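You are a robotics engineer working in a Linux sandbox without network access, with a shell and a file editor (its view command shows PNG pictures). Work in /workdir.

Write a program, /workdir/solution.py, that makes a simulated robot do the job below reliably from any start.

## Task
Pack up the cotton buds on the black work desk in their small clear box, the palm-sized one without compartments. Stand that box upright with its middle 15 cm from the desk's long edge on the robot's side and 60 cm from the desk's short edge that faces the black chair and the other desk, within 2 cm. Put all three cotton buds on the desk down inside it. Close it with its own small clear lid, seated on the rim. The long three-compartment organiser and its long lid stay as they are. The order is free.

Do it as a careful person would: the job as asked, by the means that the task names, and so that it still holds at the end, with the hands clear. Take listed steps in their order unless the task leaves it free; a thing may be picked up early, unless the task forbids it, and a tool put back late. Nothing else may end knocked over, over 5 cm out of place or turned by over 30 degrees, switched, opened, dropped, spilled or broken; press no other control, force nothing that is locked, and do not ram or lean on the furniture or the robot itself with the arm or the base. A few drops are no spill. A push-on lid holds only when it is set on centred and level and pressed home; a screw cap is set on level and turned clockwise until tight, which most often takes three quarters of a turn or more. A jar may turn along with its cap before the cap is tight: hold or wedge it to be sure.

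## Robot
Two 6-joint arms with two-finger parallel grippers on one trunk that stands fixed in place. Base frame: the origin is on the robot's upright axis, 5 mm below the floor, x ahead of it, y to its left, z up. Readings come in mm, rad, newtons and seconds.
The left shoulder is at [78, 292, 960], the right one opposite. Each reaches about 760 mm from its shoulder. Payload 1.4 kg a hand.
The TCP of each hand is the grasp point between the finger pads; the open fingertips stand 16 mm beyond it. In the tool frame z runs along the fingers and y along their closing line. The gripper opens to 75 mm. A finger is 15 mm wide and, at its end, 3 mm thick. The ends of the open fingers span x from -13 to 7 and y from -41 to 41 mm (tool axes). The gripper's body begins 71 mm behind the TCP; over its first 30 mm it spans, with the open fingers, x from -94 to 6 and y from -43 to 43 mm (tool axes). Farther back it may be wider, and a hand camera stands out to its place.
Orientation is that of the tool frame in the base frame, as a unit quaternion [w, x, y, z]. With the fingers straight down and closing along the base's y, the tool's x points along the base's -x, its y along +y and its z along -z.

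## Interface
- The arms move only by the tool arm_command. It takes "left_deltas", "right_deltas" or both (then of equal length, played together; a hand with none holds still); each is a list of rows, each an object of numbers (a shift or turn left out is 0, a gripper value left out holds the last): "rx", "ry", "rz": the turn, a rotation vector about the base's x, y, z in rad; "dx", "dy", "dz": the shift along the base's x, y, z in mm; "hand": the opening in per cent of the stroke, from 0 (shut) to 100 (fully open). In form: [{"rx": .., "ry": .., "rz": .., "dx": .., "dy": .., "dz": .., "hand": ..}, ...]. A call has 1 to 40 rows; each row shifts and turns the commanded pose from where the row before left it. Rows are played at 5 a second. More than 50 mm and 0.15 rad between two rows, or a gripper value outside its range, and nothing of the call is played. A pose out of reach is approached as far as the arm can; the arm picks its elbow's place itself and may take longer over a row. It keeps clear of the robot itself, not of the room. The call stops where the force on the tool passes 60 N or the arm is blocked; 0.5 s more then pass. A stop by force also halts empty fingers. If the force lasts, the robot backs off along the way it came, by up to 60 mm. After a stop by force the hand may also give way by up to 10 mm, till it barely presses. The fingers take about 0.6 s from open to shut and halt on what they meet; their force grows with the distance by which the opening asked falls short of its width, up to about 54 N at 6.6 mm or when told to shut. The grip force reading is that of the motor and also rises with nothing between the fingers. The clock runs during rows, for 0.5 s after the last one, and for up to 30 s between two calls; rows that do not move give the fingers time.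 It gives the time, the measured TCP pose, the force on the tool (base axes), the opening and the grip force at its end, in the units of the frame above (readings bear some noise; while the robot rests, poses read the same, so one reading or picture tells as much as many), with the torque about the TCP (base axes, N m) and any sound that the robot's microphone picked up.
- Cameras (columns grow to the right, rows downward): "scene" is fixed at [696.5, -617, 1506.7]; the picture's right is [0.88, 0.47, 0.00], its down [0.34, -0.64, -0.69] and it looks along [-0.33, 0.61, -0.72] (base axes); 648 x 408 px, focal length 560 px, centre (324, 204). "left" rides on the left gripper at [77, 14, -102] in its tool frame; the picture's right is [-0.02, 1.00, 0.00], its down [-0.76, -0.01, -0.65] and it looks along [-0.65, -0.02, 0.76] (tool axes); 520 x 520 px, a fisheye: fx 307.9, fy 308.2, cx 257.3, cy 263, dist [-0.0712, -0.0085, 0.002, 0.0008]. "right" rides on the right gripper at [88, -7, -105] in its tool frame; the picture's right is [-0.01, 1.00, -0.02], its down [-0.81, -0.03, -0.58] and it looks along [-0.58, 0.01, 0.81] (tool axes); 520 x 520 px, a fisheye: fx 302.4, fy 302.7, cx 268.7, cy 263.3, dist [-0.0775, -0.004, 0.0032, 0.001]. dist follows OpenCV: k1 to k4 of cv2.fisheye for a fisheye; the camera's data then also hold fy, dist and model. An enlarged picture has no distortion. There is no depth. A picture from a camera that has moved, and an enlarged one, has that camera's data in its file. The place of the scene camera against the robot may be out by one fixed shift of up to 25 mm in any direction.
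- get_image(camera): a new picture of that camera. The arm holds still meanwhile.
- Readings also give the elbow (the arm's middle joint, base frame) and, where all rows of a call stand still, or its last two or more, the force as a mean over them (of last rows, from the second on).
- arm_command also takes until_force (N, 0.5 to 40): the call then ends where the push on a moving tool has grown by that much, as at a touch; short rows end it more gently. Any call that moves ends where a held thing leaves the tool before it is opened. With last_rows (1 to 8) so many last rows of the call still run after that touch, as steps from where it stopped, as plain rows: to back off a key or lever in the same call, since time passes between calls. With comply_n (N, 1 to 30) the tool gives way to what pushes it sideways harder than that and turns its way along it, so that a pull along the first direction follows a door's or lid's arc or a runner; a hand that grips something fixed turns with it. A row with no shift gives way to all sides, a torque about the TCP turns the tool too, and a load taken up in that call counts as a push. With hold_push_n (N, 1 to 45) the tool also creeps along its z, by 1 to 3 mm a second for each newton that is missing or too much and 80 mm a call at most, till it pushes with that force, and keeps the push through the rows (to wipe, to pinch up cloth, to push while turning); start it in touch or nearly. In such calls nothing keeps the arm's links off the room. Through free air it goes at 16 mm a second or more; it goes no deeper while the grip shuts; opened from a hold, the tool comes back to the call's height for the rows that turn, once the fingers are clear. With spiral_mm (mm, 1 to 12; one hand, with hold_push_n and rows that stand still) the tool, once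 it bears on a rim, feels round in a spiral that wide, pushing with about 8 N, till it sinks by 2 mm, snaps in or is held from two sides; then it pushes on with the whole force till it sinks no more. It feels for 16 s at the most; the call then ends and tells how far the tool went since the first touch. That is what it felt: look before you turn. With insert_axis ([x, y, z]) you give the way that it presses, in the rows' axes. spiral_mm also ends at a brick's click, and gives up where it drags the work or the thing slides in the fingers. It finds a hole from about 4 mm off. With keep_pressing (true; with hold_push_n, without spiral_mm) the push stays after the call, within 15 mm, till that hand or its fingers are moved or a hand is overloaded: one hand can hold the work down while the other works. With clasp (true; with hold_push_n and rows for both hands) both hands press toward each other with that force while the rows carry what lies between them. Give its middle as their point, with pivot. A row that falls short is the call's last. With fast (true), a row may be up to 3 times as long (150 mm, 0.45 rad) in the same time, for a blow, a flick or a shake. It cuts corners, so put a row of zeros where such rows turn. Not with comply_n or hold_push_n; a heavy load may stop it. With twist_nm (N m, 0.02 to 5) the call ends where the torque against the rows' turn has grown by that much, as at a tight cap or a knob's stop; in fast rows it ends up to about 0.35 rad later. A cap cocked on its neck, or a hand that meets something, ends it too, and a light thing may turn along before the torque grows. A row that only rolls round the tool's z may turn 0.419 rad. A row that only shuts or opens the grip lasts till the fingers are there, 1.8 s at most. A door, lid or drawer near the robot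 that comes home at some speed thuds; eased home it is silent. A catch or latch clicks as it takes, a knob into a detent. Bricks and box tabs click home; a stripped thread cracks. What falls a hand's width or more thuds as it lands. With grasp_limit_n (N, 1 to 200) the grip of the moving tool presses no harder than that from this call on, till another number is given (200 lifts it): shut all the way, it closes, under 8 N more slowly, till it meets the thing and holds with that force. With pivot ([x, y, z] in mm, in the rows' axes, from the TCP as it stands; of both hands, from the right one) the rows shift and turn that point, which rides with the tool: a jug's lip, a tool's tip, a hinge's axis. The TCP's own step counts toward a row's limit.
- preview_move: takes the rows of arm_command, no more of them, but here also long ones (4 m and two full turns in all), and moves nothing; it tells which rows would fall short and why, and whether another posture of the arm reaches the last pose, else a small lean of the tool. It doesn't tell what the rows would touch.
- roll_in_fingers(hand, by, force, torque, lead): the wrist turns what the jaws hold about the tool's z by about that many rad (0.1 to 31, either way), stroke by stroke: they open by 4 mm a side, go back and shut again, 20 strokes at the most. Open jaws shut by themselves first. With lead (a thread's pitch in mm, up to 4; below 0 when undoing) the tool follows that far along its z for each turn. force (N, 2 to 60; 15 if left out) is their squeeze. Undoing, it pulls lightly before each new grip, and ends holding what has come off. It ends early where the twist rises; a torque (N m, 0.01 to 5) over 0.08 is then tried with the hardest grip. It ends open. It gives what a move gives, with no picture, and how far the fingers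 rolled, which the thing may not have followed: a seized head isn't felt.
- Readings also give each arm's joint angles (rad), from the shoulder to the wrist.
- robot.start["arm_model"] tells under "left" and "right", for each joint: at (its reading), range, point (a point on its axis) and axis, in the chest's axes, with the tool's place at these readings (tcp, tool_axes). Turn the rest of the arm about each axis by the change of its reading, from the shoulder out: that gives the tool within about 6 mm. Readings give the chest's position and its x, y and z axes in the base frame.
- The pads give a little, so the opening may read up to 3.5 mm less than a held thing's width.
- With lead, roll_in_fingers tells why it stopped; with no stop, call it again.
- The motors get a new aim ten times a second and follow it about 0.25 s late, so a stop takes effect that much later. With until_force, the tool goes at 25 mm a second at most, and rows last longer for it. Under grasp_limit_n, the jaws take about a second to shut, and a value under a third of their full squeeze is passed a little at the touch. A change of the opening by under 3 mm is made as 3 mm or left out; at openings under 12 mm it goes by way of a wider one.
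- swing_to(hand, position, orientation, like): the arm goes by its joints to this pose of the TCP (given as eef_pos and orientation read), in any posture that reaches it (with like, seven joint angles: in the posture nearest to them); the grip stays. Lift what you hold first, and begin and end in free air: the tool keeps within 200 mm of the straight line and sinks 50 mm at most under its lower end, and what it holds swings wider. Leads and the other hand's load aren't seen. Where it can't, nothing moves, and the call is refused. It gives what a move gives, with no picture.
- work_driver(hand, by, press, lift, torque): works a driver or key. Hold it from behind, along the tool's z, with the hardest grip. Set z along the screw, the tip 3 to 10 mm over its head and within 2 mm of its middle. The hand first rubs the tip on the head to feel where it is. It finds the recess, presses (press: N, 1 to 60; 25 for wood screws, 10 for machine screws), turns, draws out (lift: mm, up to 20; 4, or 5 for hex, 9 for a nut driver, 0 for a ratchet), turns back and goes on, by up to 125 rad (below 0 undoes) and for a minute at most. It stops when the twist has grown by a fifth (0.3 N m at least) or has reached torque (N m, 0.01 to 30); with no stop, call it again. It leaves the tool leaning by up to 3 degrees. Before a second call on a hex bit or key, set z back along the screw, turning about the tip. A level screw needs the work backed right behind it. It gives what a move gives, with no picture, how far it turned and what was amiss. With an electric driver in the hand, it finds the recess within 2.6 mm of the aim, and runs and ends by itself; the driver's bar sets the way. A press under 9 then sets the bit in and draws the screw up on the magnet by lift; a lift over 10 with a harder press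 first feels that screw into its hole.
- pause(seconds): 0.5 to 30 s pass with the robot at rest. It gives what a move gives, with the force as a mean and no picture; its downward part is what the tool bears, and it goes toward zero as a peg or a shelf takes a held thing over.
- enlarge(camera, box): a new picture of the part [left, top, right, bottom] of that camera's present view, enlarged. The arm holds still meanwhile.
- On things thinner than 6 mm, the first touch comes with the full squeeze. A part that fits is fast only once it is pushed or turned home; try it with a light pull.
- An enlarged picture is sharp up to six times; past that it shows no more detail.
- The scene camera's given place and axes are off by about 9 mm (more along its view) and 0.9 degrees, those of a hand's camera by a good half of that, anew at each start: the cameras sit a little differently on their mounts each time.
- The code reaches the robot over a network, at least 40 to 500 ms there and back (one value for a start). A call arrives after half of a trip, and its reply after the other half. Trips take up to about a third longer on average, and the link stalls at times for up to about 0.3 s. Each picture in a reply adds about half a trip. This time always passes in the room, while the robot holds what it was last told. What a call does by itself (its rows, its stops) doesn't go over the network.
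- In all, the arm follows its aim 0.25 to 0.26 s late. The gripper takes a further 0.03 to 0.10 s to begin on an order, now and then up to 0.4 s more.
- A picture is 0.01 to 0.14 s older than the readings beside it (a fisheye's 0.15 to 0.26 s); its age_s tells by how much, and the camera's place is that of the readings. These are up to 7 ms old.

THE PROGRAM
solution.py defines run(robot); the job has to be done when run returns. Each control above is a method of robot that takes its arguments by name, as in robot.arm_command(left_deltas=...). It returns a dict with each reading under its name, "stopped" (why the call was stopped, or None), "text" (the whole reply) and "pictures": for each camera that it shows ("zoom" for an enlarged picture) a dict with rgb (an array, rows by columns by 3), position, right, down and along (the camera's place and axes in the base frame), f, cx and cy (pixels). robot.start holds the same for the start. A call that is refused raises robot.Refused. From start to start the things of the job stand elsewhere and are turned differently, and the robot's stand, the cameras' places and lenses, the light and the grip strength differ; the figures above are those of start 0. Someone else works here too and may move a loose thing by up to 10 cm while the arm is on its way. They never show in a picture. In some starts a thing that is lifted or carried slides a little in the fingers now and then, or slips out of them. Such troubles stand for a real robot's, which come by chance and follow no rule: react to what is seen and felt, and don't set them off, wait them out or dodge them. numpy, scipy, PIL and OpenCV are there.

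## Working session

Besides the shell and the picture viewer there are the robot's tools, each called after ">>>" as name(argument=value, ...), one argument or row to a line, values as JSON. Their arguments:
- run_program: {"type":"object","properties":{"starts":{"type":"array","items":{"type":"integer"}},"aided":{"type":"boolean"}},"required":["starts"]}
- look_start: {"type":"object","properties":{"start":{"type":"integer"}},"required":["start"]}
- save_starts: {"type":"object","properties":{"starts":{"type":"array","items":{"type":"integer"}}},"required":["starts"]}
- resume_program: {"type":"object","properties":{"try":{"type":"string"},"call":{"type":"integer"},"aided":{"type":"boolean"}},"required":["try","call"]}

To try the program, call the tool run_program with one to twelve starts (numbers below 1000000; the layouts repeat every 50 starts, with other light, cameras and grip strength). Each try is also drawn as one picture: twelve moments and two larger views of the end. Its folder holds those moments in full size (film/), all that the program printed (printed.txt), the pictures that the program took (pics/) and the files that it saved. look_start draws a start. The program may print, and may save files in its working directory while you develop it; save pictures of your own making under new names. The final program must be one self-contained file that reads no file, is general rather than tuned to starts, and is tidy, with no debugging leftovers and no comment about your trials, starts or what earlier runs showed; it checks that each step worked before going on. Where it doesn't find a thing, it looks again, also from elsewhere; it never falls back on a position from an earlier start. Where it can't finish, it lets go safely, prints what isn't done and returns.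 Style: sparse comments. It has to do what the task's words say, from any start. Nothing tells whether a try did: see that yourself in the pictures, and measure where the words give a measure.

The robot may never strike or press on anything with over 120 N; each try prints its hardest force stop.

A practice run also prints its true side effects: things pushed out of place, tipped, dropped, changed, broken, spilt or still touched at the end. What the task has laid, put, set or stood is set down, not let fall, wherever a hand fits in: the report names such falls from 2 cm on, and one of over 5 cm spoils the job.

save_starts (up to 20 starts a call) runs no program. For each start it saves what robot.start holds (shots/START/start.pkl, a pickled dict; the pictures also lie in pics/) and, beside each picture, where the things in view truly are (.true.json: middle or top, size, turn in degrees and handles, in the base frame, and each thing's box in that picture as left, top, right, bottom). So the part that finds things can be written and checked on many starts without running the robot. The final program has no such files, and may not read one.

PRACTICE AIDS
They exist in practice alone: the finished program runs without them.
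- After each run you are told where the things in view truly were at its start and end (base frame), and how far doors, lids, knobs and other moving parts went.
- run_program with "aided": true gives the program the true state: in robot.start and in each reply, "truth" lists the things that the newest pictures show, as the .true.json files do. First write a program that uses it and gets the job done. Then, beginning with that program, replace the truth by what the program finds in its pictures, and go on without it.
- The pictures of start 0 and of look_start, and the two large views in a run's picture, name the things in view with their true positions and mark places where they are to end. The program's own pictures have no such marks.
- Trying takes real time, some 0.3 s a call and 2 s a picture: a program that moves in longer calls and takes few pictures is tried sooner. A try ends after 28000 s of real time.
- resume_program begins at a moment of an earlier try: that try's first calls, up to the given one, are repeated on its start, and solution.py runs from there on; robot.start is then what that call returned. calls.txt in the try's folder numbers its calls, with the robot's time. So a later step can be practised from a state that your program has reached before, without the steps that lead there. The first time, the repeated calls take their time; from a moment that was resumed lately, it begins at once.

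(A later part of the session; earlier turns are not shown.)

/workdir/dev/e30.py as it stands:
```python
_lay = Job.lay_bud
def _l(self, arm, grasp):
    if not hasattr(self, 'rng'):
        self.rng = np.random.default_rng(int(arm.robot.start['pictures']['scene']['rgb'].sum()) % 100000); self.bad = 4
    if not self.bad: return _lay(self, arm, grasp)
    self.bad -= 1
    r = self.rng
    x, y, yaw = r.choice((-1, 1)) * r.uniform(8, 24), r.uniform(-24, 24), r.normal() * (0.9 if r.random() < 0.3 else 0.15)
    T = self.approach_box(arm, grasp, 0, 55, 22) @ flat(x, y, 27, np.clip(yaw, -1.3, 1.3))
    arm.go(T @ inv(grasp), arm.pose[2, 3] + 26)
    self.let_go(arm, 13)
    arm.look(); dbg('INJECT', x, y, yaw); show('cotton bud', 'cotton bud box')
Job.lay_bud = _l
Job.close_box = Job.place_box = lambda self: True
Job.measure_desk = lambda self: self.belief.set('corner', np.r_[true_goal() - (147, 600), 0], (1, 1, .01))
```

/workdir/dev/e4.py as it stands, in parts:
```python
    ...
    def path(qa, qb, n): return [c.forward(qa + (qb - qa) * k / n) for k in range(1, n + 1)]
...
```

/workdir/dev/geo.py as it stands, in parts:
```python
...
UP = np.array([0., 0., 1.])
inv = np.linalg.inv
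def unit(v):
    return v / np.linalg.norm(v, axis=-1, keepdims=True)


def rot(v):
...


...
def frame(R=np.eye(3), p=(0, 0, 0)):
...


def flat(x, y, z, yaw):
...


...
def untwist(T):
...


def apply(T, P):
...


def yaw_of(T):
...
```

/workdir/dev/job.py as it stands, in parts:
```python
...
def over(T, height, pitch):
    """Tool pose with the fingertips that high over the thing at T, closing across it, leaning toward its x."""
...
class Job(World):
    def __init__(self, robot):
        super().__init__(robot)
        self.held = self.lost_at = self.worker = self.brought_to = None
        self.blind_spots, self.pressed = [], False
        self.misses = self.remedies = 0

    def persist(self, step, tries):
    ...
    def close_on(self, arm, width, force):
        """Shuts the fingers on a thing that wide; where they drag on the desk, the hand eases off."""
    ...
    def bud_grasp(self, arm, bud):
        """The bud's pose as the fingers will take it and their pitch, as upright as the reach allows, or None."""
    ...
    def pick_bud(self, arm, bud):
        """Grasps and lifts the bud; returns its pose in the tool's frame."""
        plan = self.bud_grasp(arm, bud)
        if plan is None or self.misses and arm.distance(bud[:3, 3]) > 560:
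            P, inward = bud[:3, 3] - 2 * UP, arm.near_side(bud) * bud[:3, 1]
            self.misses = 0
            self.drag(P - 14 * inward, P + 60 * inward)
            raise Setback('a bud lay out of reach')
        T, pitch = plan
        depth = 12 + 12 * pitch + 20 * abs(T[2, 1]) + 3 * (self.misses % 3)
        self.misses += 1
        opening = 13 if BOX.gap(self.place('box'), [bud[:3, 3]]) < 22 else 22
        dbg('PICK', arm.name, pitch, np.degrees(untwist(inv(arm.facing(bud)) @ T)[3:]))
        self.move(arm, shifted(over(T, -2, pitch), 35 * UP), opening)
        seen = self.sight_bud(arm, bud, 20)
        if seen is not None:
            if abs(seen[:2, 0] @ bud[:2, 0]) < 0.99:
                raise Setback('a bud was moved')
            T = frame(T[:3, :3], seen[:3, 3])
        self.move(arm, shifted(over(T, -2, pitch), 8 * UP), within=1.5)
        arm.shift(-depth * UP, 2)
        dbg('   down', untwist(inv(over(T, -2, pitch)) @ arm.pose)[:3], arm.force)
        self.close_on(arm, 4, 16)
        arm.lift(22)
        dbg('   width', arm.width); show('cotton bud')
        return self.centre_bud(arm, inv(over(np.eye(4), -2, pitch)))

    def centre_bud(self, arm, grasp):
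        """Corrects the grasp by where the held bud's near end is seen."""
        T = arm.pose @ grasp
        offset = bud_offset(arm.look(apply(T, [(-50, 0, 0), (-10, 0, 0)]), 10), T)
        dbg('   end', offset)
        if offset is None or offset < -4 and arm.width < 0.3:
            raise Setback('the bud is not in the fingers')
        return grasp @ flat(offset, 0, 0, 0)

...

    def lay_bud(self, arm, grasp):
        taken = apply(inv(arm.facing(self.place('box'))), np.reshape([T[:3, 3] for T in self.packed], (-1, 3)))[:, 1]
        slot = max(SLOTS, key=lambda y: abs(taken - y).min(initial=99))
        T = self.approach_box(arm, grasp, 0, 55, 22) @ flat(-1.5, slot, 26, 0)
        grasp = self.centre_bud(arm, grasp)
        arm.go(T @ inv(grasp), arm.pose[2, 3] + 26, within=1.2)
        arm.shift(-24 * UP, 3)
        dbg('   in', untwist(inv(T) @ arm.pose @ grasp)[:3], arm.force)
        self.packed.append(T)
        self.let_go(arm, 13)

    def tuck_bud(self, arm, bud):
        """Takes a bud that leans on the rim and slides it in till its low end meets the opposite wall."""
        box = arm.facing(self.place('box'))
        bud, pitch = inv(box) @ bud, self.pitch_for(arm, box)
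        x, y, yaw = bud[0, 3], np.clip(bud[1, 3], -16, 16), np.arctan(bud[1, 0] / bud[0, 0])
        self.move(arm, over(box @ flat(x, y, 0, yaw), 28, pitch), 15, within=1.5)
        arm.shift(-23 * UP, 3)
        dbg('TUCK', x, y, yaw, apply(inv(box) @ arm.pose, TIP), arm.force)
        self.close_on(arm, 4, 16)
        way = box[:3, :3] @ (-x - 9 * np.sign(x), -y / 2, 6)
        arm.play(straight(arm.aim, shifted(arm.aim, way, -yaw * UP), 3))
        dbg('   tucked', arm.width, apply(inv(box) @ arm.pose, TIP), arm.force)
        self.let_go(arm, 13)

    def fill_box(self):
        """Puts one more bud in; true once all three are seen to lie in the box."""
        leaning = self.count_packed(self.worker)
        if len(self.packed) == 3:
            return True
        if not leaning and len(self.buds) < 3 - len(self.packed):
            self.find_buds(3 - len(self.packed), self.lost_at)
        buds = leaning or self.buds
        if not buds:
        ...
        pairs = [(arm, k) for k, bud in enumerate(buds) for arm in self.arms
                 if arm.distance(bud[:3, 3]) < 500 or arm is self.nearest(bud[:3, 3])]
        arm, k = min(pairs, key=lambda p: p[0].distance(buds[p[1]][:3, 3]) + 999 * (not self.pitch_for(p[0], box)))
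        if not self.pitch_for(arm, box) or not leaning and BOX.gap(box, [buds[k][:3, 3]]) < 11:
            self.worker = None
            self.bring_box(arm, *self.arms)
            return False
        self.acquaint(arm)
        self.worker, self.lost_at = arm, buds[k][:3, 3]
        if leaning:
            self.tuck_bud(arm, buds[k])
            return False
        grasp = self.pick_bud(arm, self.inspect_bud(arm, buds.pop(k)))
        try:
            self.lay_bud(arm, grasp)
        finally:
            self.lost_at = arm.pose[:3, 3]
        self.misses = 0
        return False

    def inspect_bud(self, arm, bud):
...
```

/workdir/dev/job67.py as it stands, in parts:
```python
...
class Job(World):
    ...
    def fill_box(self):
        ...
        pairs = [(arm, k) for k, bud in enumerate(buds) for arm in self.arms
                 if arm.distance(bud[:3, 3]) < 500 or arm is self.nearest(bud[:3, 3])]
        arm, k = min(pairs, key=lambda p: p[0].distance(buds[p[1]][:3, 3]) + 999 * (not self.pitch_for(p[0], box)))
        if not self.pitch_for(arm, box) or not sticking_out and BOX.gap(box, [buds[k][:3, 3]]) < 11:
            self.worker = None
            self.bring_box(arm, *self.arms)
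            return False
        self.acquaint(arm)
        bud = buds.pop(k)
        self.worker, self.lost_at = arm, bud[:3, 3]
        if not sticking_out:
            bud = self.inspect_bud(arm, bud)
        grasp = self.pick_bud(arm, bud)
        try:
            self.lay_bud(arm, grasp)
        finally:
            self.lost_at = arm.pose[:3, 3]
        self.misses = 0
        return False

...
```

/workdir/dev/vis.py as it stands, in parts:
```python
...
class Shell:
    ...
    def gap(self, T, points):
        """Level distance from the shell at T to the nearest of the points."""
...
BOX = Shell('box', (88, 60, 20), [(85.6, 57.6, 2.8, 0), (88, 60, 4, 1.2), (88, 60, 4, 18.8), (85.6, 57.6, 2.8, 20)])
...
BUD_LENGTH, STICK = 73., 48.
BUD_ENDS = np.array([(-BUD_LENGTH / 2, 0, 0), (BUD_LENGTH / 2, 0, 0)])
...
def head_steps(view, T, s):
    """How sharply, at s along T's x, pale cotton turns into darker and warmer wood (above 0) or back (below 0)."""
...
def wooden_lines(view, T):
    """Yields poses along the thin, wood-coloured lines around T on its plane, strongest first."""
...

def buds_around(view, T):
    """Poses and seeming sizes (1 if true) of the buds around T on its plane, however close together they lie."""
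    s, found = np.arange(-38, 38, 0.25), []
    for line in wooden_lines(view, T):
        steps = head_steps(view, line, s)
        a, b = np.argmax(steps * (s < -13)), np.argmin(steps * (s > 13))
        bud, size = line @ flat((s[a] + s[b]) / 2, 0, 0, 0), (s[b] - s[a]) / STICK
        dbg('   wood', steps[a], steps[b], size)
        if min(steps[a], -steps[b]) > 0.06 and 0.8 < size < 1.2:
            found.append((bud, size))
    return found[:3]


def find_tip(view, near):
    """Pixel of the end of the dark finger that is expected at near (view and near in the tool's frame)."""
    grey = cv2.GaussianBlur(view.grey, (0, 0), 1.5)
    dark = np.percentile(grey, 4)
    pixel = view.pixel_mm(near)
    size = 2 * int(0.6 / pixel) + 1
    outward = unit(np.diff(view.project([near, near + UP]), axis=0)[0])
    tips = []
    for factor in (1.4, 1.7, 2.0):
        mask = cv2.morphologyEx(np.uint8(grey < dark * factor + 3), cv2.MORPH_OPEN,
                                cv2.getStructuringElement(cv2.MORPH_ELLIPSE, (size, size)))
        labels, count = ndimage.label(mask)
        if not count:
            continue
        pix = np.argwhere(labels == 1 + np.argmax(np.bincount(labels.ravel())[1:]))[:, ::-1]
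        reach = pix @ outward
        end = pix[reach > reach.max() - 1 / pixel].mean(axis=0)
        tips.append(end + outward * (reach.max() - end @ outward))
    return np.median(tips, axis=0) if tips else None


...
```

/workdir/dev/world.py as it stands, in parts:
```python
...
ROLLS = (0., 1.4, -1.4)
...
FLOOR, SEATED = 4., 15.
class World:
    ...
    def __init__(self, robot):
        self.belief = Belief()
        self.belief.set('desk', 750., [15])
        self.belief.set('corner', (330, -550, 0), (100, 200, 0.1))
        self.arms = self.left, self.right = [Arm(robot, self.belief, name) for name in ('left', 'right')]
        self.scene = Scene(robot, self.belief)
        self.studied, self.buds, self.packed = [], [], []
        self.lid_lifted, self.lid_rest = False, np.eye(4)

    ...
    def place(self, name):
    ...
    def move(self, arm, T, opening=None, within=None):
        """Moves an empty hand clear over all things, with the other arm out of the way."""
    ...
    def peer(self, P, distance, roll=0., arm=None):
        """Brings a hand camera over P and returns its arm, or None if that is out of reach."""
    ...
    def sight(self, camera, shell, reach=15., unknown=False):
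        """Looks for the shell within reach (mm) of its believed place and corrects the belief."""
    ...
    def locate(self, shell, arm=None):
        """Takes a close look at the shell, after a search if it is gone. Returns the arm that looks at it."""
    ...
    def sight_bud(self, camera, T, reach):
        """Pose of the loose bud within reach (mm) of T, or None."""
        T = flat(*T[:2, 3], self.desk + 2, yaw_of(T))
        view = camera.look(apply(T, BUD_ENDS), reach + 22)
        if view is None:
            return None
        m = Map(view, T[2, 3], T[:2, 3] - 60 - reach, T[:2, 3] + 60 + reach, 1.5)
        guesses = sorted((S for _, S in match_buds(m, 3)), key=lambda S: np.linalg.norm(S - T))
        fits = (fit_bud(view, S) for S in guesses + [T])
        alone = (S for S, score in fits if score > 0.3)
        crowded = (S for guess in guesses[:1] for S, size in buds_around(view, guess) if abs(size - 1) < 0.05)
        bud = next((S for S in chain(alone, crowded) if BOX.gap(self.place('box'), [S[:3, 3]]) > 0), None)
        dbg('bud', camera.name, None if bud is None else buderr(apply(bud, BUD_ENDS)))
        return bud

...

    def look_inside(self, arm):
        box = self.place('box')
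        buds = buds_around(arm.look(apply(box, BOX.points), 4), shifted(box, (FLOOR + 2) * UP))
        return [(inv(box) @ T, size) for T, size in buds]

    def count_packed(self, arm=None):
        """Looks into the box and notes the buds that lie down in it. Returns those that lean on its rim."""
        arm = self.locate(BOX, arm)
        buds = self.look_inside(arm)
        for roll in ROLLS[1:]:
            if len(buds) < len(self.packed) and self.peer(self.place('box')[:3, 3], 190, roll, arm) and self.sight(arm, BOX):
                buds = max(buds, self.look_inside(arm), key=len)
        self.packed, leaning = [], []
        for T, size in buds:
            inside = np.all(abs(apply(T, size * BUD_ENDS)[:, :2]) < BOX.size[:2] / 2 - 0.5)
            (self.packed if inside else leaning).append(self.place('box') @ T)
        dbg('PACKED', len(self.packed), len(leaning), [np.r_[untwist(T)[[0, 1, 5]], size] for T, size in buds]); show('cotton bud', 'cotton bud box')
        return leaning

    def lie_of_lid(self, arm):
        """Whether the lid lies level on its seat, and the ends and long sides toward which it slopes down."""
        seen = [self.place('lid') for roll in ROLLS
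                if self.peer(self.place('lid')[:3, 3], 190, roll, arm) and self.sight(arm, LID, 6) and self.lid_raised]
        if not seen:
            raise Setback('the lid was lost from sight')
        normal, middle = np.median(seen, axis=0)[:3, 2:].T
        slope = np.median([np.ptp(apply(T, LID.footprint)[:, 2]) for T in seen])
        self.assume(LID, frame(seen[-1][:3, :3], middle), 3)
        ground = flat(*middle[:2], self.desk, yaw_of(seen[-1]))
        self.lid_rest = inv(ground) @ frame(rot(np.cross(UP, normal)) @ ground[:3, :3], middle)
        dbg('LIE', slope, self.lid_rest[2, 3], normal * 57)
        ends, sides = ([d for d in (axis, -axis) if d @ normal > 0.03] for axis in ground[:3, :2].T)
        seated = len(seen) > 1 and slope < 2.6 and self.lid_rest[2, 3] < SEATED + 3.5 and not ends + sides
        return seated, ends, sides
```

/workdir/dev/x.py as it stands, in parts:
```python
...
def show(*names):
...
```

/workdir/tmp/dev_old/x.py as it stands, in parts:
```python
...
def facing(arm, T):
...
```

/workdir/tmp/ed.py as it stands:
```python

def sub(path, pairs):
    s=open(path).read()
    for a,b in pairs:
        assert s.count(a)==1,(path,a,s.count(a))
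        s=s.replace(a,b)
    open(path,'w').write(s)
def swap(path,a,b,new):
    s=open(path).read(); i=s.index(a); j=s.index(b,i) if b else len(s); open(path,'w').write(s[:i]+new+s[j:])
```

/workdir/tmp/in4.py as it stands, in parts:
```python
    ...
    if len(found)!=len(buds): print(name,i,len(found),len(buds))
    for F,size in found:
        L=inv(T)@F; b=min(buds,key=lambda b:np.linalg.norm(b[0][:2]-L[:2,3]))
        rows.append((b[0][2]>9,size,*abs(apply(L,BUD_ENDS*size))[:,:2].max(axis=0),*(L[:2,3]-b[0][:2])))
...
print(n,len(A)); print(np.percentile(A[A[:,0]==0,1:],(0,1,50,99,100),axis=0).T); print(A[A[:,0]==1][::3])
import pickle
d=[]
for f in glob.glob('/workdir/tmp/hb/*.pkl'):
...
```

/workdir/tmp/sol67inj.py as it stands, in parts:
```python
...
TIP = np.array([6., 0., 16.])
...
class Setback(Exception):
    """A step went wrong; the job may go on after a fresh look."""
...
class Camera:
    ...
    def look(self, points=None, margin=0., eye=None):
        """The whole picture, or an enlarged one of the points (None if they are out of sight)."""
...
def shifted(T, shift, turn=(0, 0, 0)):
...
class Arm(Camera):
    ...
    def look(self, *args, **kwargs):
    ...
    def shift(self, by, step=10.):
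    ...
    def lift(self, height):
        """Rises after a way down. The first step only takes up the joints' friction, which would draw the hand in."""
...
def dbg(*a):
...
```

View /workdir/tmp/a.png

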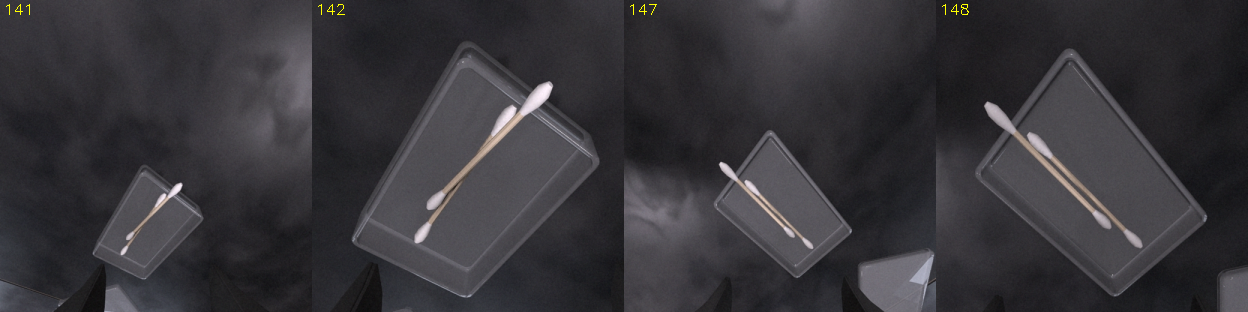

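```bash
cd /workdir && python3 - <<'E'
import sys; sys.path.insert(0,'tmp')
from ed import *
swap('dev/vis.py','def buds_around(','def find_tip(','''def buds_around(view, T):
    """The buds around T on its plane, however close together they lie: their ends, and whether both heads show."""
    s, found = np.arange(-42, 42, 0.25), []
    for line in wooden_lines(view, T):
        steps = head_steps(view, line, s)
        a, b = np.argmax(steps * (s < -9)), np.argmin(steps * (s > 9))
        middle, size = (s[a] + s[b]) / 2, (s[b] - s[a]) / STICK
        whole = min(steps[a], -steps[b]) > 0.06 and abs(size - 1) < 0.17
        dbg('   wood', steps[a], steps[b], size)
        if not whole:
            middle, size = s[a] + STICK / 2 if steps[a] > -steps[b] else s[b] - STICK / 2, 1
        if whole or max(steps[a], -steps[b]) > 0.1:
            found.append((apply(line, size * BUD_ENDS + (middle, 0, 0)), whole))
    return found


def spanning(ends):
    """Pose of the bud between the two points."""
    x, y, z = unit(ends[1] - ends[0])
    return flat(*ends.mean(axis=0), np.arctan2(y, x)) @ frame(rot((0, -np.arcsin(z), 0)))


''')
sub('dev/world.py',[("crowded = (S for guess in guesses[:1] for S, size in buds_around(view, guess) if abs(size - 1) < 0.05)","crowded = (spanning(ends) for S in guesses[:1] for ends, whole in buds_around(view, S) if whole)")])
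swap('dev/world.py',"    def look_inside(","    def lie_of_lid(",'''    def look_inside(self, arm):
        """Poses, in the box's frame, of the buds in it. An end that seems to lie beyond a wall is on the rim."""
        box, buds = self.place('box'), []
        view = arm.look(apply(box, BOX.points), 10)
        for ends, _ in buds_around(view, shifted(box, (FLOOR + 2) * UP)):
            ends, eye = apply(inv(box), ends), apply(inv(box), view.eye)
            on_rim = np.any(abs(ends[:, :2]) > BOX.size[:2] / 2 - 0.5, axis=1, keepdims=True)
            buds.append(spanning(ends + on_rim * (eye - ends) * (BOX.size[2] - FLOOR) / (eye[2] - FLOOR)))
        return [T for T in buds if BOX.gap(np.eye(4), [T[:3, 3]]) == 0][:3]

    def count_packed(self, arm=None):
        """Looks into the box and notes the buds that lie down in it. Returns those that lean on its rim."""
        arm = self.locate(BOX, arm)
        buds = self.look_inside(arm)
        for roll in ROLLS[1:]:
            if len(buds) < len(self.packed) and self.peer(self.place('box')[:3, 3], 190, roll, arm) and self.sight(arm, BOX):
                buds = max(buds, self.look_inside(arm), key=len)
        self.packed = [self.place('box') @ T for T in buds if T[2, 3] < FLOOR + 5]
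        dbg('PACKED', len(self.packed), len(buds), [np.r_[T[:3, 3], yaw_of(T)] for T in buds]); show('cotton bud', 'cotton bud box')
        return [self.place('box') @ T for T in buds if T[2, 3] >= FLOOR + 5]

''')
swap('dev/job.py',"    def tuck_bud(","    def fill_box(","")
sub('dev/job.py',[("""        if leaning:
            self.tuck_bud(arm, buds[k])
            return False
        grasp = self.pick_bud(arm, self.inspect_bud(arm, buds.pop(k)))
""","""        bud = buds.pop(k)
        grasp = self.pick_leaning(arm, bud) if self.lost_at[2] > self.desk + FLOOR + 5 else self.pick_bud(arm, bud)
"""),
('''        plan = self.bud_grasp(arm, bud)
''','''        bud = self.inspect_bud(arm, bud)
        plan = self.bud_grasp(arm, bud)
'''),
("    def centre_bud(",'''    def pick_leaning(self, arm, bud):
        """Like pick_bud, for a bud that leans on the rim: it is grasped where the fingers clear the walls."""
        box, bud = self.place('box'), arm.facing(bud)
        stick = apply(inv(box) @ bud, np.outer((0, 5, -5, 10, -10, 15, -15), (1, 0, 0)))
        clear = np.clip(stick, (-27, -16, 0), (27, 16, 99))
        P = clear[np.argmin(np.linalg.norm(clear - stick, axis=1))]
        T = flat(*apply(box, P), yaw_of(bud))
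        self.move(arm, over(T, 34 - P[2], 0.3), 13, within=1.5)
        arm.shift((P[2] - 38) * UP, 3)
        dbg('TUCK', P, apply(inv(box) @ arm.pose, TIP), arm.force)
        if apply(inv(T) @ arm.pose, TIP)[2] > 1:
            arm.lift(25)
            raise Setback('a bud leans on the rim, too near a wall')
        self.close_on(arm, 4, 16)
        grasp = inv(arm.pose) @ bud
        grasp[1, 3] = 0
        arm.lift(25)
        dbg('   tucked', arm.width, untwist(grasp))
        return self.centre_bud(arm, grasp)

    def centre_bud(''')])
sub('dev/job.py',[("""        self.worker, self.lost_at = arm, buds[k][:3, 3]
        bud = buds.pop(k)
        grasp = self.pick_leaning(arm, bud) if self.lost_at[2] > self.desk + FLOOR + 5 else self.pick_bud(arm, bud)
""","""        self.worker, self.lost_at = arm, buds[k][:3, 3]
        grasp = self.pick_leaning(arm, buds[k]) if leaning else self.pick_bud(arm, buds.pop(k))
""")])
sub('tmp/in4.py',[("""    for F,size in found:
        L=inv(T)@F;""","""    for ends,whole in found:
        F=spanning(ends); size=np.linalg.norm(ends[1]-ends[0])/73*whole
        L=inv(T)@F;""")])
swap('tmp/in4.py',"import pickle\nd=[]",None,"")
E
./build.sh x.py job.py; OMP_NUM_THREADS=1 python3 tmp/in4.py; sed -i 's/self.bad = 4/self.bad = 3/' dev/e30.py;  ./build.sh x.py job.py e30.py
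```

```text
566 783
[[ 0.96  0.99  1.    1.01  1.01]
 [36.32 36.38 37.15 40.64 41.34]
 [ 0.15  0.15 10.05 24.47 30.22]
 [-1.62 -0.66  0.29  1.28  1.43]
 [-1.13 -1.02 -0.09  0.87  2.89]]
[[ 1.    0.98 45.76 28.26  1.26 -1.17]
 [ 1.    0.98 45.93 28.3   1.09 -1.21]
 [ 1.    1.1  49.27  8.26  3.43 -0.84]
 [ 1.    0.94 38.18 19.25  2.61 -3.41]
 [ 1.    0.97 38.96 12.55  1.04 -2.74]]
```

>>> run_program(
  starts=[214,217,218,219,220,221],
  aided=true,
)

```text
start 214: the program ran to its end; ended at 444 s after 192 calls; force stops 0; side effects: none; picture: runs/069_start214/film.png
truly, at the start (base frame, mm): cotton bud box middle [402.0, -243.0, 768.0], turned 0.0 degrees; work desk top [736.0, 22.0, 758.0], turned -95.0 degrees; cotton bud middle [602.0, 232.0, 760.0], turned 131.0 degrees; cotton bud middle [432.0, -44.0, 760.0], turned 15.0 degrees; cotton bud middle [567.0, 172.0, 760.0], turned -10.0 degrees; cotton bud box lid middle [676.0, -177.0, 762.0], turned -117.0 degrees
truly, at the end (base frame, mm): cotton bud box middle [450.0, 8.0, 768.0], turned -1.0 degrees; work desk top [736.0, 22.0, 758.0], turned -95.0 degrees; cotton bud middle [451.0, 5.0, 764.0], turned 179.0 degrees; cotton bud middle [444.0, 19.0, 772.0], turned 0.0 degrees; cotton bud middle [449.0, -11.0, 764.0], turned -1.0 degrees; cotton bud box lid middle [676.0, -177.0, 762.0], turned -117.0 degrees
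VERDICT goal [-76. -22.] buds 3 lid [ 226. -185.   -6.] 0 setbacks 0 sets 0 presses 0

start 217: the program ran to its end; ended at 397 s after 179 calls; force stops 0; side effects: none; picture: runs/069_start217/film.png
truly, at the start (base frame, mm): cotton bud box middle [405.0, -206.0, 759.0], turned 1.0 degrees; work desk top [639.0, 141.0, 749.0], turned -84.0 degrees; cotton bud middle [408.0, 309.0, 751.0], turned -114.0 degrees; cotton bud middle [353.0, -100.0, 751.0], turned -76.0 degrees; cotton bud middle [559.0, 142.0, 751.0], turned -9.0 degrees; cotton bud box lid middle [589.0, 38.0, 753.0], turned 153.0 degrees
truly, at the end (base frame, mm): cotton bud box middle [435.0, 8.0, 759.0], turned 1.0 degrees; work desk top [639.0, 141.0, 749.0], turned -84.0 degrees; cotton bud middle [437.0, -17.0, 755.0], turned -179.0 degrees; cotton bud middle [432.0, 18.0, 755.0], turned -179.0 degrees; cotton bud middle [435.0, 7.0, 755.0], turned 1.0 degrees; cotton bud box lid middle [589.0, 38.0, 753.0], turned 153.0 degrees; sixty second key middle [551.0, 589.0, 839.0], slid to -0.0 (shut 0.0, open 2.0); thirty second key middle [543.0, 672.0, 839.0], slid to -0.0 (shut 0.0, open 2.0); nail lamp middle [581.0, 634.0, 794.0], turned -84.0 degrees; practice tile middle [606.0, 466.0, 754.0], turned 2.0 degrees
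truly, parts that move: sixty second key slides from 0 (shut) to 2 (open) mm: -0 at the start, -0 to -0 on the way, -0 at the end; thirty second key slides from 0 (shut) to 2 (open) mm: -0 at the start, -0 to -0 on the way, -0 at the end
VERDICT goal [   4. -101.] buds 3 lid [154.  30.  -6.] 0 setbacks 0 sets 0 presses 0

start 218: the program ran to its end; ended at 395 s after 163 calls; force stops 0; side effects: none; picture: runs/069_start218/film.png
truly, at the start (base frame, mm): cotton bud box middle [422.0, 20.0, 769.0], turned 8.0 degrees; work desk top [708.0, 151.0, 759.0], turned -86.0 degrees; cotton bud middle [408.0, 299.0, 761.0], turned 129.0 degrees; cotton bud middle [375.0, 103.0, 761.0], turned 116.0 degrees; cotton bud middle [541.0, 387.0, 761.0], turned 0.0 degrees; cotton bud box lid middle [485.0, -90.0, 764.0], turned 141.0 degrees
truly, at the end (base frame, mm): cotton bud box middle [423.0, 23.0, 769.0], turned 8.0 degrees; work desk top [708.0, 151.0, 759.0], turned -86.0 degrees; cotton bud middle [416.0, 30.0, 774.0], turned -173.0 degrees; cotton bud middle [424.0, 7.0, 765.0], turned -175.0 degrees; cotton bud middle [423.0, 20.0, 765.0], turned 8.0 degrees; cotton bud box lid middle [485.0, -90.0, 764.0], turned 141.0 degrees; sixty second key middle [635.0, 601.0, 849.0], slid to -0.0 (shut 0.0, open 2.0); practice tile middle [636.0, 441.0, 764.0], turned 54.0 degrees
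truly, parts that move: sixty second key slides from 0 (shut) to 2 (open) mm: -0 at the start, -0 to -0 on the way, -0 at the end; thirty second key slides from 0 (shut) to 2 (open) mm: -0 at the start, -0 to -0 on the way, -0 at the end
VERDICT goal [ -76. -103.] buds 3 lid [  62. -113.   -5.] 0 setbacks 2 sets 0 presses 0

start 219: the program ran to its end; ended at 398 s after 163 calls; force stops 0; side effects: none; picture: runs/069_start219/film.png
truly, at the start (base frame, mm): cotton bud box middle [441.0, -55.0, 768.0], turned 6.0 degrees; work desk top [696.0, 48.0, 758.0], turned -89.0 degrees; cotton bud middle [363.0, 189.0, 760.0], turned -132.0 degrees; cotton bud middle [369.0, 2.0, 760.0], turned -15.0 degrees; cotton bud middle [580.0, 159.0, 760.0], turned -103.0 degrees; cotton bud box lid middle [596.0, -133.0, 763.0], turned -51.0 degrees; practice tile middle [627.0, 330.0, 763.0], turned -28.0 degrees
truly, at the end (base frame, mm): cotton bud box middle [441.0, -45.0, 768.0], turned 14.0 degrees; work desk top [696.0, 48.0, 758.0], turned -89.0 degrees; cotton bud middle [437.0, -35.0, 764.0], turned -166.0 degrees; cotton bud middle [446.0, -64.0, 764.0], turned 15.0 degrees; cotton bud middle [442.0, -44.0, 764.0], turned 14.0 degrees; cotton bud box lid middle [596.0, -133.0, 763.0], turned -51.0 degrees; practice tile middle [627.0, 330.0, 763.0], turned -28.0 degrees; nail lamp middle [680.0, 545.0, 803.0], turned -89.0 degrees
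truly, parts that move: sixty second key slides from 0 (shut) to 2 (open) mm: -0 at the start, -0 to -0 on the way, -0 at the end; thirty second key slides from 0 (shut) to 2 (open) mm: -0 at the start, -0 to -0 on the way, -0 at the end
VERDICT goal [-45. -79.] buds 3 lid [155. -88.  -5.] 0 setbacks 0 sets 0 presses 0

start 220: the program ran to its end; ended at 371 s after 161 calls; force stops 0; side effects: none; picture: runs/069_start220/film.png
truly, at the start (base frame, mm): cotton bud box middle [382.0, -318.0, 769.0], turned -6.0 degrees; work desk top [690.0, -3.0, 759.0], turned -95.0 degrees; cotton bud middle [402.0, 227.0, 761.0], turned -176.0 degrees; cotton bud middle [395.0, -194.0, 761.0], turned -4.0 degrees; cotton bud middle [477.0, 161.0, 761.0], turned -106.0 degrees; cotton bud box lid middle [586.0, -252.0, 763.0], turned 125.0 degrees; nail sticker sheet middle [666.0, -366.0, 759.0], its own corners [[639.0, -410.0, 759.0], [701.0, -404.0, 759.0], [693.0, -323.0, 759.0], [631.0, -329.0, 759.0]], 100% lying open
truly, at the end (base frame, mm): cotton bud box middle [428.0, 7.0, 769.0], turned 0.0 degrees; work desk top [690.0, -3.0, 759.0], turned -95.0 degrees; cotton bud middle [427.0, -8.0, 765.0], turned 179.0 degrees; cotton bud middle [432.0, 22.0, 765.0], turned -8.0 degrees; cotton bud middle [429.0, 7.0, 765.0], turned 1.0 degrees; cotton bud box lid middle [586.0, -252.0, 763.0], turned 125.0 degrees; thirty second key middle [699.0, 537.0, 849.0], slid to -0.0 (shut 0.0, open 2.0)
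truly, parts that move: sixty second key slides from 0 (shut) to 2 (open) mm: -0 at the start, -0 to -0 on the way, -0 at the end; thirty second key slides from 0 (shut) to 2 (open) mm: -0 at the start, -0 to -0 on the way, -0 at the end
VERDICT goal [-52.   2.] buds 3 lid [ 158. -259.   -6.] 0 setbacks 0 sets 0 presses 0

start 221: the program ran to its end; ended at 522 s after 226 calls; force stops 0; side effects: none; picture: runs/069_start221/film.png
truly, at the start (base frame, mm): cotton bud box middle [442.0, -270.0, 768.0], turned -5.0 degrees; work desk top [699.0, 34.0, 758.0], turned -93.0 degrees; cotton bud middle [409.0, 229.0, 760.0], turned 145.0 degrees; cotton bud middle [368.0, -177.0, 760.0], turned -118.0 degrees; cotton bud middle [576.0, 229.0, 760.0], turned 117.0 degrees; cotton bud box lid middle [631.0, 32.0, 762.0], turned -153.0 degrees
truly, at the end (base frame, mm): cotton bud box middle [430.0, -2.0, 768.0], turned -1.0 degrees; work desk top [699.0, 34.0, 758.0], turned -93.0 degrees; cotton bud middle [430.0, -17.0, 764.0], turned 179.0 degrees; cotton bud middle [424.0, 9.0, 772.0], turned 180.0 degrees; cotton bud middle [430.0, -3.0, 764.0], turned 179.0 degrees; cotton bud box lid middle [631.0, 32.0, 762.0], turned -153.0 degrees; sixty second key middle [682.0, 490.0, 848.0], slid to -0.0 (shut 0.0, open 2.0); practice tile middle [639.0, 346.0, 763.0], turned -40.0 degrees; thirty second key middle [686.0, 574.0, 848.0], slid to -0.0 (shut 0.0, open 2.0)
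truly, parts that move: sixty second key slides from 0 (shut) to 2 (open) mm: -0 at the start, -0 to -0 on the way, -0 at the end; thirty second key slides from 0 (shut) to 2 (open) mm: -0 at the start, -0 to -0 on the way, -0 at the end
VERDICT goal [-59. -37.] buds 3 lid [201.  34.  -6.] 0 setbacks 2 sets 0 presses 0
```

```bash
cd /workdir && for r in 214 218 221; do echo "== $r"; grep -E "INJECT|SETBACK|PACKED|TUCK|tucked| end | in " runs/069_start$r/dbg.txt | sed 's/  */ /g; s/\.0\b//g; s/array//g' | cut -c1-130 | tail -14; grep " wood " runs/069_start$r/dbg.txt | tail -3; done; cat runs/06[89]*/dbg.txt | awk '/ wood /{if ($3>0.1 && $4<-0.1) print $5}' | sort -n | uniq -c | tr '\n' ';'
```

```text
== 214
[114] tucked 1.4 [ 0.56 0. 11.29 0.01 -2.62 -0.01]
[115] end 2.2
[118] end 0.45
[120] in [ 1.15 1.47 -13.92] [-3.6 -0.6 13. ]
[125] PACKED 1 1 [([-3.51, 11.65, 6. , -0.03])]
[144] PACKED 1 1 [([-1.12, 8.19, 6. , 0.08])]
[161] end -1.3
[164] end 0.2
[166] in [ 0.54 -0.49 -18.9 ] [-2.8 0.3 5. ]
[171] PACKED 2 2 [([ 0.45, -10.95, 6. , 0. ]), ([-1.85, 6.63, 6. , 0.08])]
[180] end -0.8
[183] end -0.05
[185] in [ 1.54 -1.92 -18.85] [-2.7 0.2 3.1]
[190] PACKED 3 3 [([ 1.48, -2.85, 6. , 0. ]), ([ 0.35, -19.05, 6. , 0. ]), ([-2. , 8.72, 6. , 0.08])]
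[190]    wood 0.24 -0.24 0.99
[190]    wood 0.16 -0.24 1.0
[190]    wood 0.16 -0.23 0.92
== 218
[108] TUCK [-23.44 15.29 15.02] [-27.45 14.02 10.38] [-0.7 -1.4 0.6]
[110] tucked 1.4 [-3.66 0. 15.23 -0.01 -2.62 0.02]
[111] end 5.45
[114] end -0.3
[116] in [ 2.32 -2.47 -6.8 ] [-1. 1.3 8.7]
[121] PACKED 1 1 [([-4.05, 5.95, 6. , 0.05])]
[130] end -2.3
[133] end -0.05
[135] in [ 0.3 -0.36 -18.39] [-3.7 2. 5.5]
[140] PACKED 2 2 [([-0.95, -9.45, 6. , 0. ]), ([-3.99, 6.25, 6. , 0.05])]
[149] end -3.55
[152] end -0.05
[156] in [ 0.71 0.16 -16.95] [ 3.9 -3.4 6.1]
[161] PACKED 3 3 [([ -0.7 , -15.73, 6. , -0.05]), ([-0.03, -3.15, 6. , 0. ]), ([-4.11, 6.84, 6. , 0.05])]
[161]    wood 0.17 -0.15 0.99
[161]    wood 0.15 -0.17 0.99
[161]    wood 0.17 -0.18 0.95
== 221
[141] tucked 1.4 [ 0.5 0. 12.02 0. -2.62 -0.01]
[142] end 2.45
[145] end 0.45
[150] in [ 1.11 0.52 -12.96] [-5.2 0.7 12.8]
[155] PACKED 1 1 [([ 5.05, -11.55, 6. , -0. ])]
[172] PACKED 1 1 [([-3.9 , 13.7 , 6. , -0.08])]
[190] end -2.05
[193] end -0.05
[198] in [ 0.05 -0.24 -17.49] [ 3.6 -3.9 5.9]
[203] PACKED 2 2 [([ -0.05, -10.95, 6. , 0. ]), ([-3.72, 7.9 , 6. , 0.1 ])]
[213] end -3.05
[216] end -0.05
[219] in [ 0.03 -0.8 -18.71] [ 0.6 -1.2 4.6]
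[224] PACKED 3 3 [([-0.23, -1.05, 6. , -0. ]), ([ -0.05, -14.85, 6. , 0. ]), ([-4.03, 8.47, 6. , 0.1 ])]
[224]    wood 0.15 -0.11 0.99
[224]    wood 0.16 -0.12 0.99
[224]    wood 0.15 -0.12 0.94
      3 0.66;      1 0.9;      1 0.91;      3 0.92;      2 0.93;      4 0.94;      7 0.95;      3 0.96;      6 0.97;      5 0.98;     29 0.99;     27 1.0;      6 1.01;      1 1.02;      1 1.03;      2 1.07;      2 1.08;      6 1.09;      3 1.1;      1 1.11;      3 1.12;      1 1.13;      2 1.15;      1 1.23;      2 1.24;      1 1.27;      1 1.34;      1 1.36;      1 1.48;      1 1.5;
```

```bash
cd /workdir && python3 - <<'E'
import sys; sys.path.insert(0,'tmp')
from ed import *
sub('dev/world.py',[('''        """Poses, in the box's frame, of the buds in it. An end that seems to lie beyond a wall is on the rim."""
''','''        """Poses, in the box's frame, of the buds in it. An end is up on the rim if it seems to lie beyond a wall,
        or if it is the near end of a foreshortened bud."""
'''),
("""axis=1, keepdims=True)
""","""axis=1, keepdims=True)
            if not on_rim.any() and np.linalg.norm(ends[1] - ends[0]) < BUD_LENGTH - 2 - self.misses / 2:
                on_rim[np.argmin(np.linalg.norm(ends - eye, axis=1))] = True
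"""),
("        self.studied, self.buds, self.packed = [], [], []\n","        self.studied, self.buds, self.packed, self.misses = [], [], [], 0\n")])
sub('dev/job.py',[("""        self.blind_spots, self.pressed = [], False
        self.misses = self.remedies = 0
""","""        self.blind_spots, self.pressed, self.remedies = [], False, 0
"""),
("def lay_bud(self, arm, grasp):","def lay_bud(self, arm, grasp, ahead):"),("flat(-1.5, slot, 26, 0)","flat(ahead, slot, 26, 0)"),
("self.lay_bud(arm, grasp)","self.lay_bud(arm, grasp, 1 if leaning else -1.5)"),
("""        self.move(arm, over(T, 34 - P[2], 0.3), 13, within=1.5)
""","""        self.misses += 1
        self.move(arm, over(T, 34 - P[2], 0.3), 13, within=1.5)
""")])
sub('dev/e30.py',[("def _l(self, arm, grasp):","def _l(self, arm, grasp, ahead):"),("_lay(self, arm, grasp)","_lay(self, arm, grasp, ahead)")])
E
./build.sh x.py job.py e29.py
```

```text
(no output)
```

>>> run_program(
  starts=[214,217,218,219,220,222,223,224],
  aided=true,
)

```text
start 214: the program ran to its end; ended at 1036 s after 425 calls; force stops 0; side effects: none; picture: runs/070_start214/film.png
truly, at the start (base frame, mm): cotton bud box middle [402.0, -243.0, 768.0], turned 0.0 degrees; work desk top [736.0, 22.0, 758.0], turned -95.0 degrees; cotton bud middle [602.0, 232.0, 760.0], turned 131.0 degrees; cotton bud middle [432.0, -44.0, 760.0], turned 15.0 degrees; cotton bud middle [567.0, 172.0, 760.0], turned -10.0 degrees; cotton bud box lid middle [676.0, -177.0, 762.0], turned -117.0 degrees
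truly, at the end (base frame, mm): cotton bud box middle [528.0, 37.0, 768.0], turned -9.0 degrees; work desk top [736.0, 22.0, 758.0], turned -95.0 degrees; cotton bud middle [523.0, 31.0, 764.0], turned 174.0 degrees; cotton bud middle [525.0, 43.0, 764.0], turned -8.0 degrees; cotton bud middle [521.0, 13.0, 764.0], turned -9.0 degrees; cotton bud box lid middle [528.0, 37.0, 777.0], turned 171.0 degrees
truly, parts that move: sixty second key slides from 0 (shut) to 2 (open) mm: -0 at the start, -0 to -0 on the way, -0 at the end
VERDICT goal [2. 7.] buds 3 lid [0. 0. 9.] 0 setbacks 7 sets 0 presses 1

start 217: the program ran to its end; ended at 1000 s after 435 calls; force stops 0; side effects: none; picture: runs/070_start217/film.png
truly, at the start (base frame, mm): cotton bud box middle [405.0, -206.0, 759.0], turned 1.0 degrees; work desk top [639.0, 141.0, 749.0], turned -84.0 degrees; cotton bud middle [408.0, 309.0, 751.0], turned -114.0 degrees; cotton bud middle [353.0, -100.0, 751.0], turned -76.0 degrees; cotton bud middle [559.0, 142.0, 751.0], turned -9.0 degrees; cotton bud box lid middle [589.0, 38.0, 753.0], turned 153.0 degrees
truly, at the end (base frame, mm): cotton bud box middle [426.0, 114.0, 759.0], turned -14.0 degrees; work desk top [639.0, 141.0, 749.0], turned -84.0 degrees; cotton bud middle [421.0, 108.0, 755.0], turned 168.0 degrees; cotton bud middle [427.0, 135.0, 755.0], turned 164.0 degrees; cotton bud middle [423.0, 119.0, 755.0], turned -12.0 degrees; cotton bud box lid middle [427.0, 114.0, 768.0], turned 166.0 degrees; nail lamp middle [581.0, 634.0, 794.0], turned -84.0 degrees; practice tile middle [606.0, 466.0, 754.0], turned 2.0 degrees
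truly, parts that move: sixty second key slides from 0 (shut) to 2 (open) mm: -0 at the start, -0 to -0 on the way, -0 at the end; thirty second key slides from 0 (shut) to 2 (open) mm: -0 at the start, -0 to -0 on the way, -0 at the end
VERDICT goal [-5.  5.] buds 3 lid [1. 0. 9.] 0 setbacks 5 sets 1 presses 2

start 218: the program ran to its end; ended at 1056 s after 404 calls; force stops 0; side effects: none; picture: runs/070_start218/film.png
truly, at the start (base frame, mm): cotton bud box middle [422.0, 20.0, 769.0], turned 8.0 degrees; work desk top [708.0, 151.0, 759.0], turned -86.0 degrees; cotton bud middle [408.0, 299.0, 761.0], turned 129.0 degrees; cotton bud middle [375.0, 103.0, 761.0], turned 116.0 degrees; cotton bud middle [541.0, 387.0, 761.0], turned 0.0 degrees; cotton bud box lid middle [485.0, -90.0, 764.0], turned 141.0 degrees
truly, at the end (base frame, mm): cotton bud box middle [501.0, 128.0, 769.0], turned 8.0 degrees; work desk top [708.0, 151.0, 759.0], turned -86.0 degrees; cotton bud middle [501.0, 108.0, 765.0], turned 8.0 degrees; cotton bud middle [500.0, 134.0, 765.0], turned -170.0 degrees; cotton bud middle [498.0, 122.0, 765.0], turned 7.0 degrees; cotton bud box lid middle [500.0, 127.0, 779.0], turned -172.0 degrees; sixty second key middle [635.0, 601.0, 849.0], slid to -0.0 (shut 0.0, open 2.0); practice tile middle [636.0, 441.0, 764.0], turned 54.0 degrees
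truly, parts that move: sixty second key slides from 0 (shut) to 2 (open) mm: -0 at the start, -0 to -0 on the way, -0 at the end; thirty second key slides from 0 (shut) to 2 (open) mm: -0 at the start, -0 to -0 on the way, -0 at the end
VERDICT goal [2. 2.] buds 3 lid [-1. -1. 10.] 0 setbacks 6 sets 1 presses 2

start 219: the program ran to its end; ended at 809 s after 328 calls; force stops 0; side effects: none; picture: runs/070_start219/film.png
truly, at the start (base frame, mm): cotton bud box middle [441.0, -55.0, 768.0], turned 6.0 degrees; work desk top [696.0, 48.0, 758.0], turned -89.0 degrees; cotton bud middle [363.0, 189.0, 760.0], turned -132.0 degrees; cotton bud middle [369.0, 2.0, 760.0], turned -15.0 degrees; cotton bud middle [580.0, 159.0, 760.0], turned -103.0 degrees; cotton bud box lid middle [596.0, -133.0, 763.0], turned -51.0 degrees; practice tile middle [627.0, 330.0, 763.0], turned -28.0 degrees
truly, at the end (base frame, mm): cotton bud box middle [487.0, 36.0, 768.0], turned -4.0 degrees; work desk top [696.0, 48.0, 758.0], turned -89.0 degrees; cotton bud middle [484.0, 53.0, 764.0], turned 180.0 degrees; cotton bud middle [481.0, 13.0, 764.0], turned -3.0 degrees; cotton bud middle [483.0, 29.0, 764.0], turned -3.0 degrees; cotton bud box lid middle [487.0, 36.0, 778.0], turned -4.0 degrees; sixty second key middle [647.0, 502.0, 848.0], slid to -0.0 (shut 0.0, open 2.0); practice tile middle [627.0, 330.0, 763.0], turned -28.0 degrees; nail lamp middle [680.0, 545.0, 803.0], turned -89.0 degrees
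truly, parts that move: sixty second key slides from 0 (shut) to 2 (open) mm: -0 at the start, -0 to -0 on the way, -0 at the end; thirty second key slides from 0 (shut) to 2 (open) mm: -0 at the start, -0 to -0 on the way, -0 at the end
VERDICT goal [1. 2.] buds 3 lid [ 0.  0. 10.] 0 setbacks 4 sets 1 presses 1

start 220: the program ran to its end; ended at 369 s after 165 calls; force stops 0; side effects: none; picture: runs/070_start220/film.png
truly, at the start (base frame, mm): cotton bud box middle [382.0, -318.0, 769.0], turned -6.0 degrees; work desk top [690.0, -3.0, 759.0], turned -95.0 degrees; cotton bud middle [402.0, 227.0, 761.0], turned -176.0 degrees; cotton bud middle [395.0, -194.0, 761.0], turned -4.0 degrees; cotton bud middle [477.0, 161.0, 761.0], turned -106.0 degrees; cotton bud box lid middle [586.0, -252.0, 763.0], turned 125.0 degrees; nail sticker sheet middle [666.0, -366.0, 759.0], its own corners [[639.0, -410.0, 759.0], [701.0, -404.0, 759.0], [693.0, -323.0, 759.0], [631.0, -329.0, 759.0]], 100% lying open
truly, at the end (base frame, mm): cotton bud box middle [434.0, -328.0, 769.0], turned -5.0 degrees; work desk top [690.0, -3.0, 759.0], turned -95.0 degrees; cotton bud middle [402.0, 227.0, 761.0], turned -176.0 degrees; cotton bud middle [438.0, -353.0, 773.0], turned -5.0 degrees; cotton bud middle [477.0, 161.0, 761.0], turned -106.0 degrees; cotton bud box lid middle [586.0, -252.0, 763.0], turned 125.0 degrees
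truly, parts that move: sixty second key slides from 0 (shut) to 2 (open) mm: -0 at the start, -0 to -0 on the way, -0 at the end; thirty second key slides from 0 (shut) to 2 (open) mm: -0 at the start, -0 to -0 on the way, -0 at the end
Stopped, as a bud leans on the rim, too near a wall. Not done: putting the buds in; closing the box; standing the box at its place
VERDICT goal [ -46. -333.] buds 1 lid [152.  76.  -6.] 0 setbacks 16 sets 0 presses 0

start 222: the program ran to its end; ended at 983 s after 369 calls; force stops 0; side effects: none; picture: runs/070_start222/film.png
truly, at the start (base frame, mm): cotton bud box middle [439.0, -20.0, 762.0], turned -4.0 degrees; work desk top [720.0, 57.0, 752.0], turned -90.0 degrees; cotton bud middle [573.0, 230.0, 754.0], turned 45.0 degrees; cotton bud middle [509.0, -61.0, 754.0], turned 90.0 degrees; cotton bud middle [465.0, 264.0, 754.0], turned 101.0 degrees; cotton bud box lid middle [596.0, -145.0, 757.0], turned 66.0 degrees
truly, at the end (base frame, mm): cotton bud box middle [514.0, 51.0, 762.0], turned -3.0 degrees; work desk top [720.0, 57.0, 752.0], turned -90.0 degrees; cotton bud middle [510.0, 60.0, 758.0], turned -3.0 degrees; cotton bud middle [512.0, 39.0, 758.0], turned -2.0 degrees; cotton bud middle [511.0, 47.0, 758.0], turned 179.0 degrees; cotton bud box lid middle [514.0, 51.0, 772.0], turned -3.0 degrees; sixty second key middle [682.0, 512.0, 842.0], slid to -0.0 (shut 0.0, open 2.0); practice tile middle [643.0, 389.0, 757.0], turned 17.0 degrees; thirty second key middle [682.0, 596.0, 842.0], slid to -0.0 (shut 0.0, open 2.0)
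truly, parts that move: sixty second key slides from 0 (shut) to 2 (open) mm: -0 at the start, -0 to -0 on the way, -0 at the end; thirty second key slides from 0 (shut) to 2 (open) mm: -0 at the start, -0 to -0 on the way, -0 at the end
VERDICT goal [4. 4.] buds 3 lid [ 0.  0. 10.] 0 setbacks 6 sets 1 presses 1

start 223: the program ran to its end; ended at 1088 s after 452 calls; force stops 0; side effects: none; picture: runs/070_start223/film.png
truly, at the start (base frame, mm): cotton bud box middle [506.0, -165.0, 757.0], turned 9.0 degrees; work desk top [710.0, 134.0, 747.0], turned -85.0 degrees; cotton bud middle [494.0, 344.0, 749.0], turned -92.0 degrees; cotton bud middle [487.0, -61.0, 749.0], turned -89.0 degrees; cotton bud middle [591.0, 332.0, 749.0], turned 36.0 degrees; cotton bud box lid middle [640.0, -64.0, 752.0], turned 15.0 degrees; practice tile middle [574.0, 462.0, 752.0], turned -52.0 degrees
truly, at the end (base frame, mm): cotton bud box middle [504.0, 109.0, 757.0], turned 3.0 degrees; work desk top [710.0, 134.0, 747.0], turned -85.0 degrees; cotton bud middle [501.0, 112.0, 753.0], turned 1.0 degrees; cotton bud middle [500.0, 117.0, 753.0], turned -179.0 degrees; cotton bud middle [504.0, 97.0, 753.0], turned 3.0 degrees; cotton bud box lid middle [505.0, 110.0, 767.0], turned 3.0 degrees; practice tile middle [574.0, 462.0, 752.0], turned -52.0 degrees; sixty second key middle [632.0, 584.0, 837.0], slid to -0.0 (shut 0.0, open 2.0); thirty second key middle [625.0, 668.0, 837.0], slid to -0.0 (shut 0.0, open 2.0)
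truly, parts that move: sixty second key slides from 0 (shut) to 2 (open) mm: -0 at the start, -0 to -0 on the way, -0 at the end; thirty second key slides from 0 (shut) to 2 (open) mm: -0 at the start, -0 to -0 on the way, -0 at the end
VERDICT goal [2. 3.] buds 3 lid [ 1.  1. 10.] 0 setbacks 7 sets 1 presses 1

start 224: the program ran to its end; ended at 1353 s after 453 calls; force stops 1, the hardest at 60 N; side effects: none; picture: runs/070_start224/film.png
truly, at the start (base frame, mm): cotton bud box middle [410.0, -224.0, 755.0], turned -6.0 degrees; work desk top [713.0, 41.0, 745.0], turned -93.0 degrees; cotton bud middle [435.0, 33.0, 747.0], turned 104.0 degrees; cotton bud middle [408.0, -44.0, 747.0], turned -43.0 degrees; cotton bud middle [656.0, 44.0, 747.0], turned 113.0 degrees; cotton bud box lid middle [581.0, -101.0, 749.0], turned 51.0 degrees; nail sticker sheet middle [703.0, -324.0, 745.0], its own corners [[678.0, -369.0, 745.0], [740.0, -360.0, 745.0], [728.0, -279.0, 745.0], [667.0, -287.0, 745.0]], 100% lying open
truly, at the end (base frame, mm): cotton bud box middle [435.0, -139.0, 755.0], turned -1.0 degrees; work desk top [713.0, 41.0, 745.0], turned -93.0 degrees; cotton bud middle [437.0, -158.0, 751.0], turned 0.0 degrees; cotton bud middle [433.0, -151.0, 751.0], turned 180.0 degrees; cotton bud box lid middle [430.0, -202.0, 759.0], turned 2.0 degrees; practice tile middle [638.0, 381.0, 750.0], turned 3.0 degrees; sixty second key middle [696.0, 497.0, 835.0], slid to -0.0 (shut 0.0, open 2.0)
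truly, parts that move: sixty second key slides from 0 (shut) to 2 (open) mm: -0 at the start, -0 to -0 on the way, -0 at the end; thirty second key slides from 0 (shut) to 2 (open) mm: -0 at the start, -0 to -0 on the way, -0 at the end
Stopped, as the lid was not found. Not done: closing the box; standing the box at its place
VERDICT goal [ -68. -181.] buds 3 lid [ -5. -63.   4.] 18 setbacks 7 sets 0 presses 0
```

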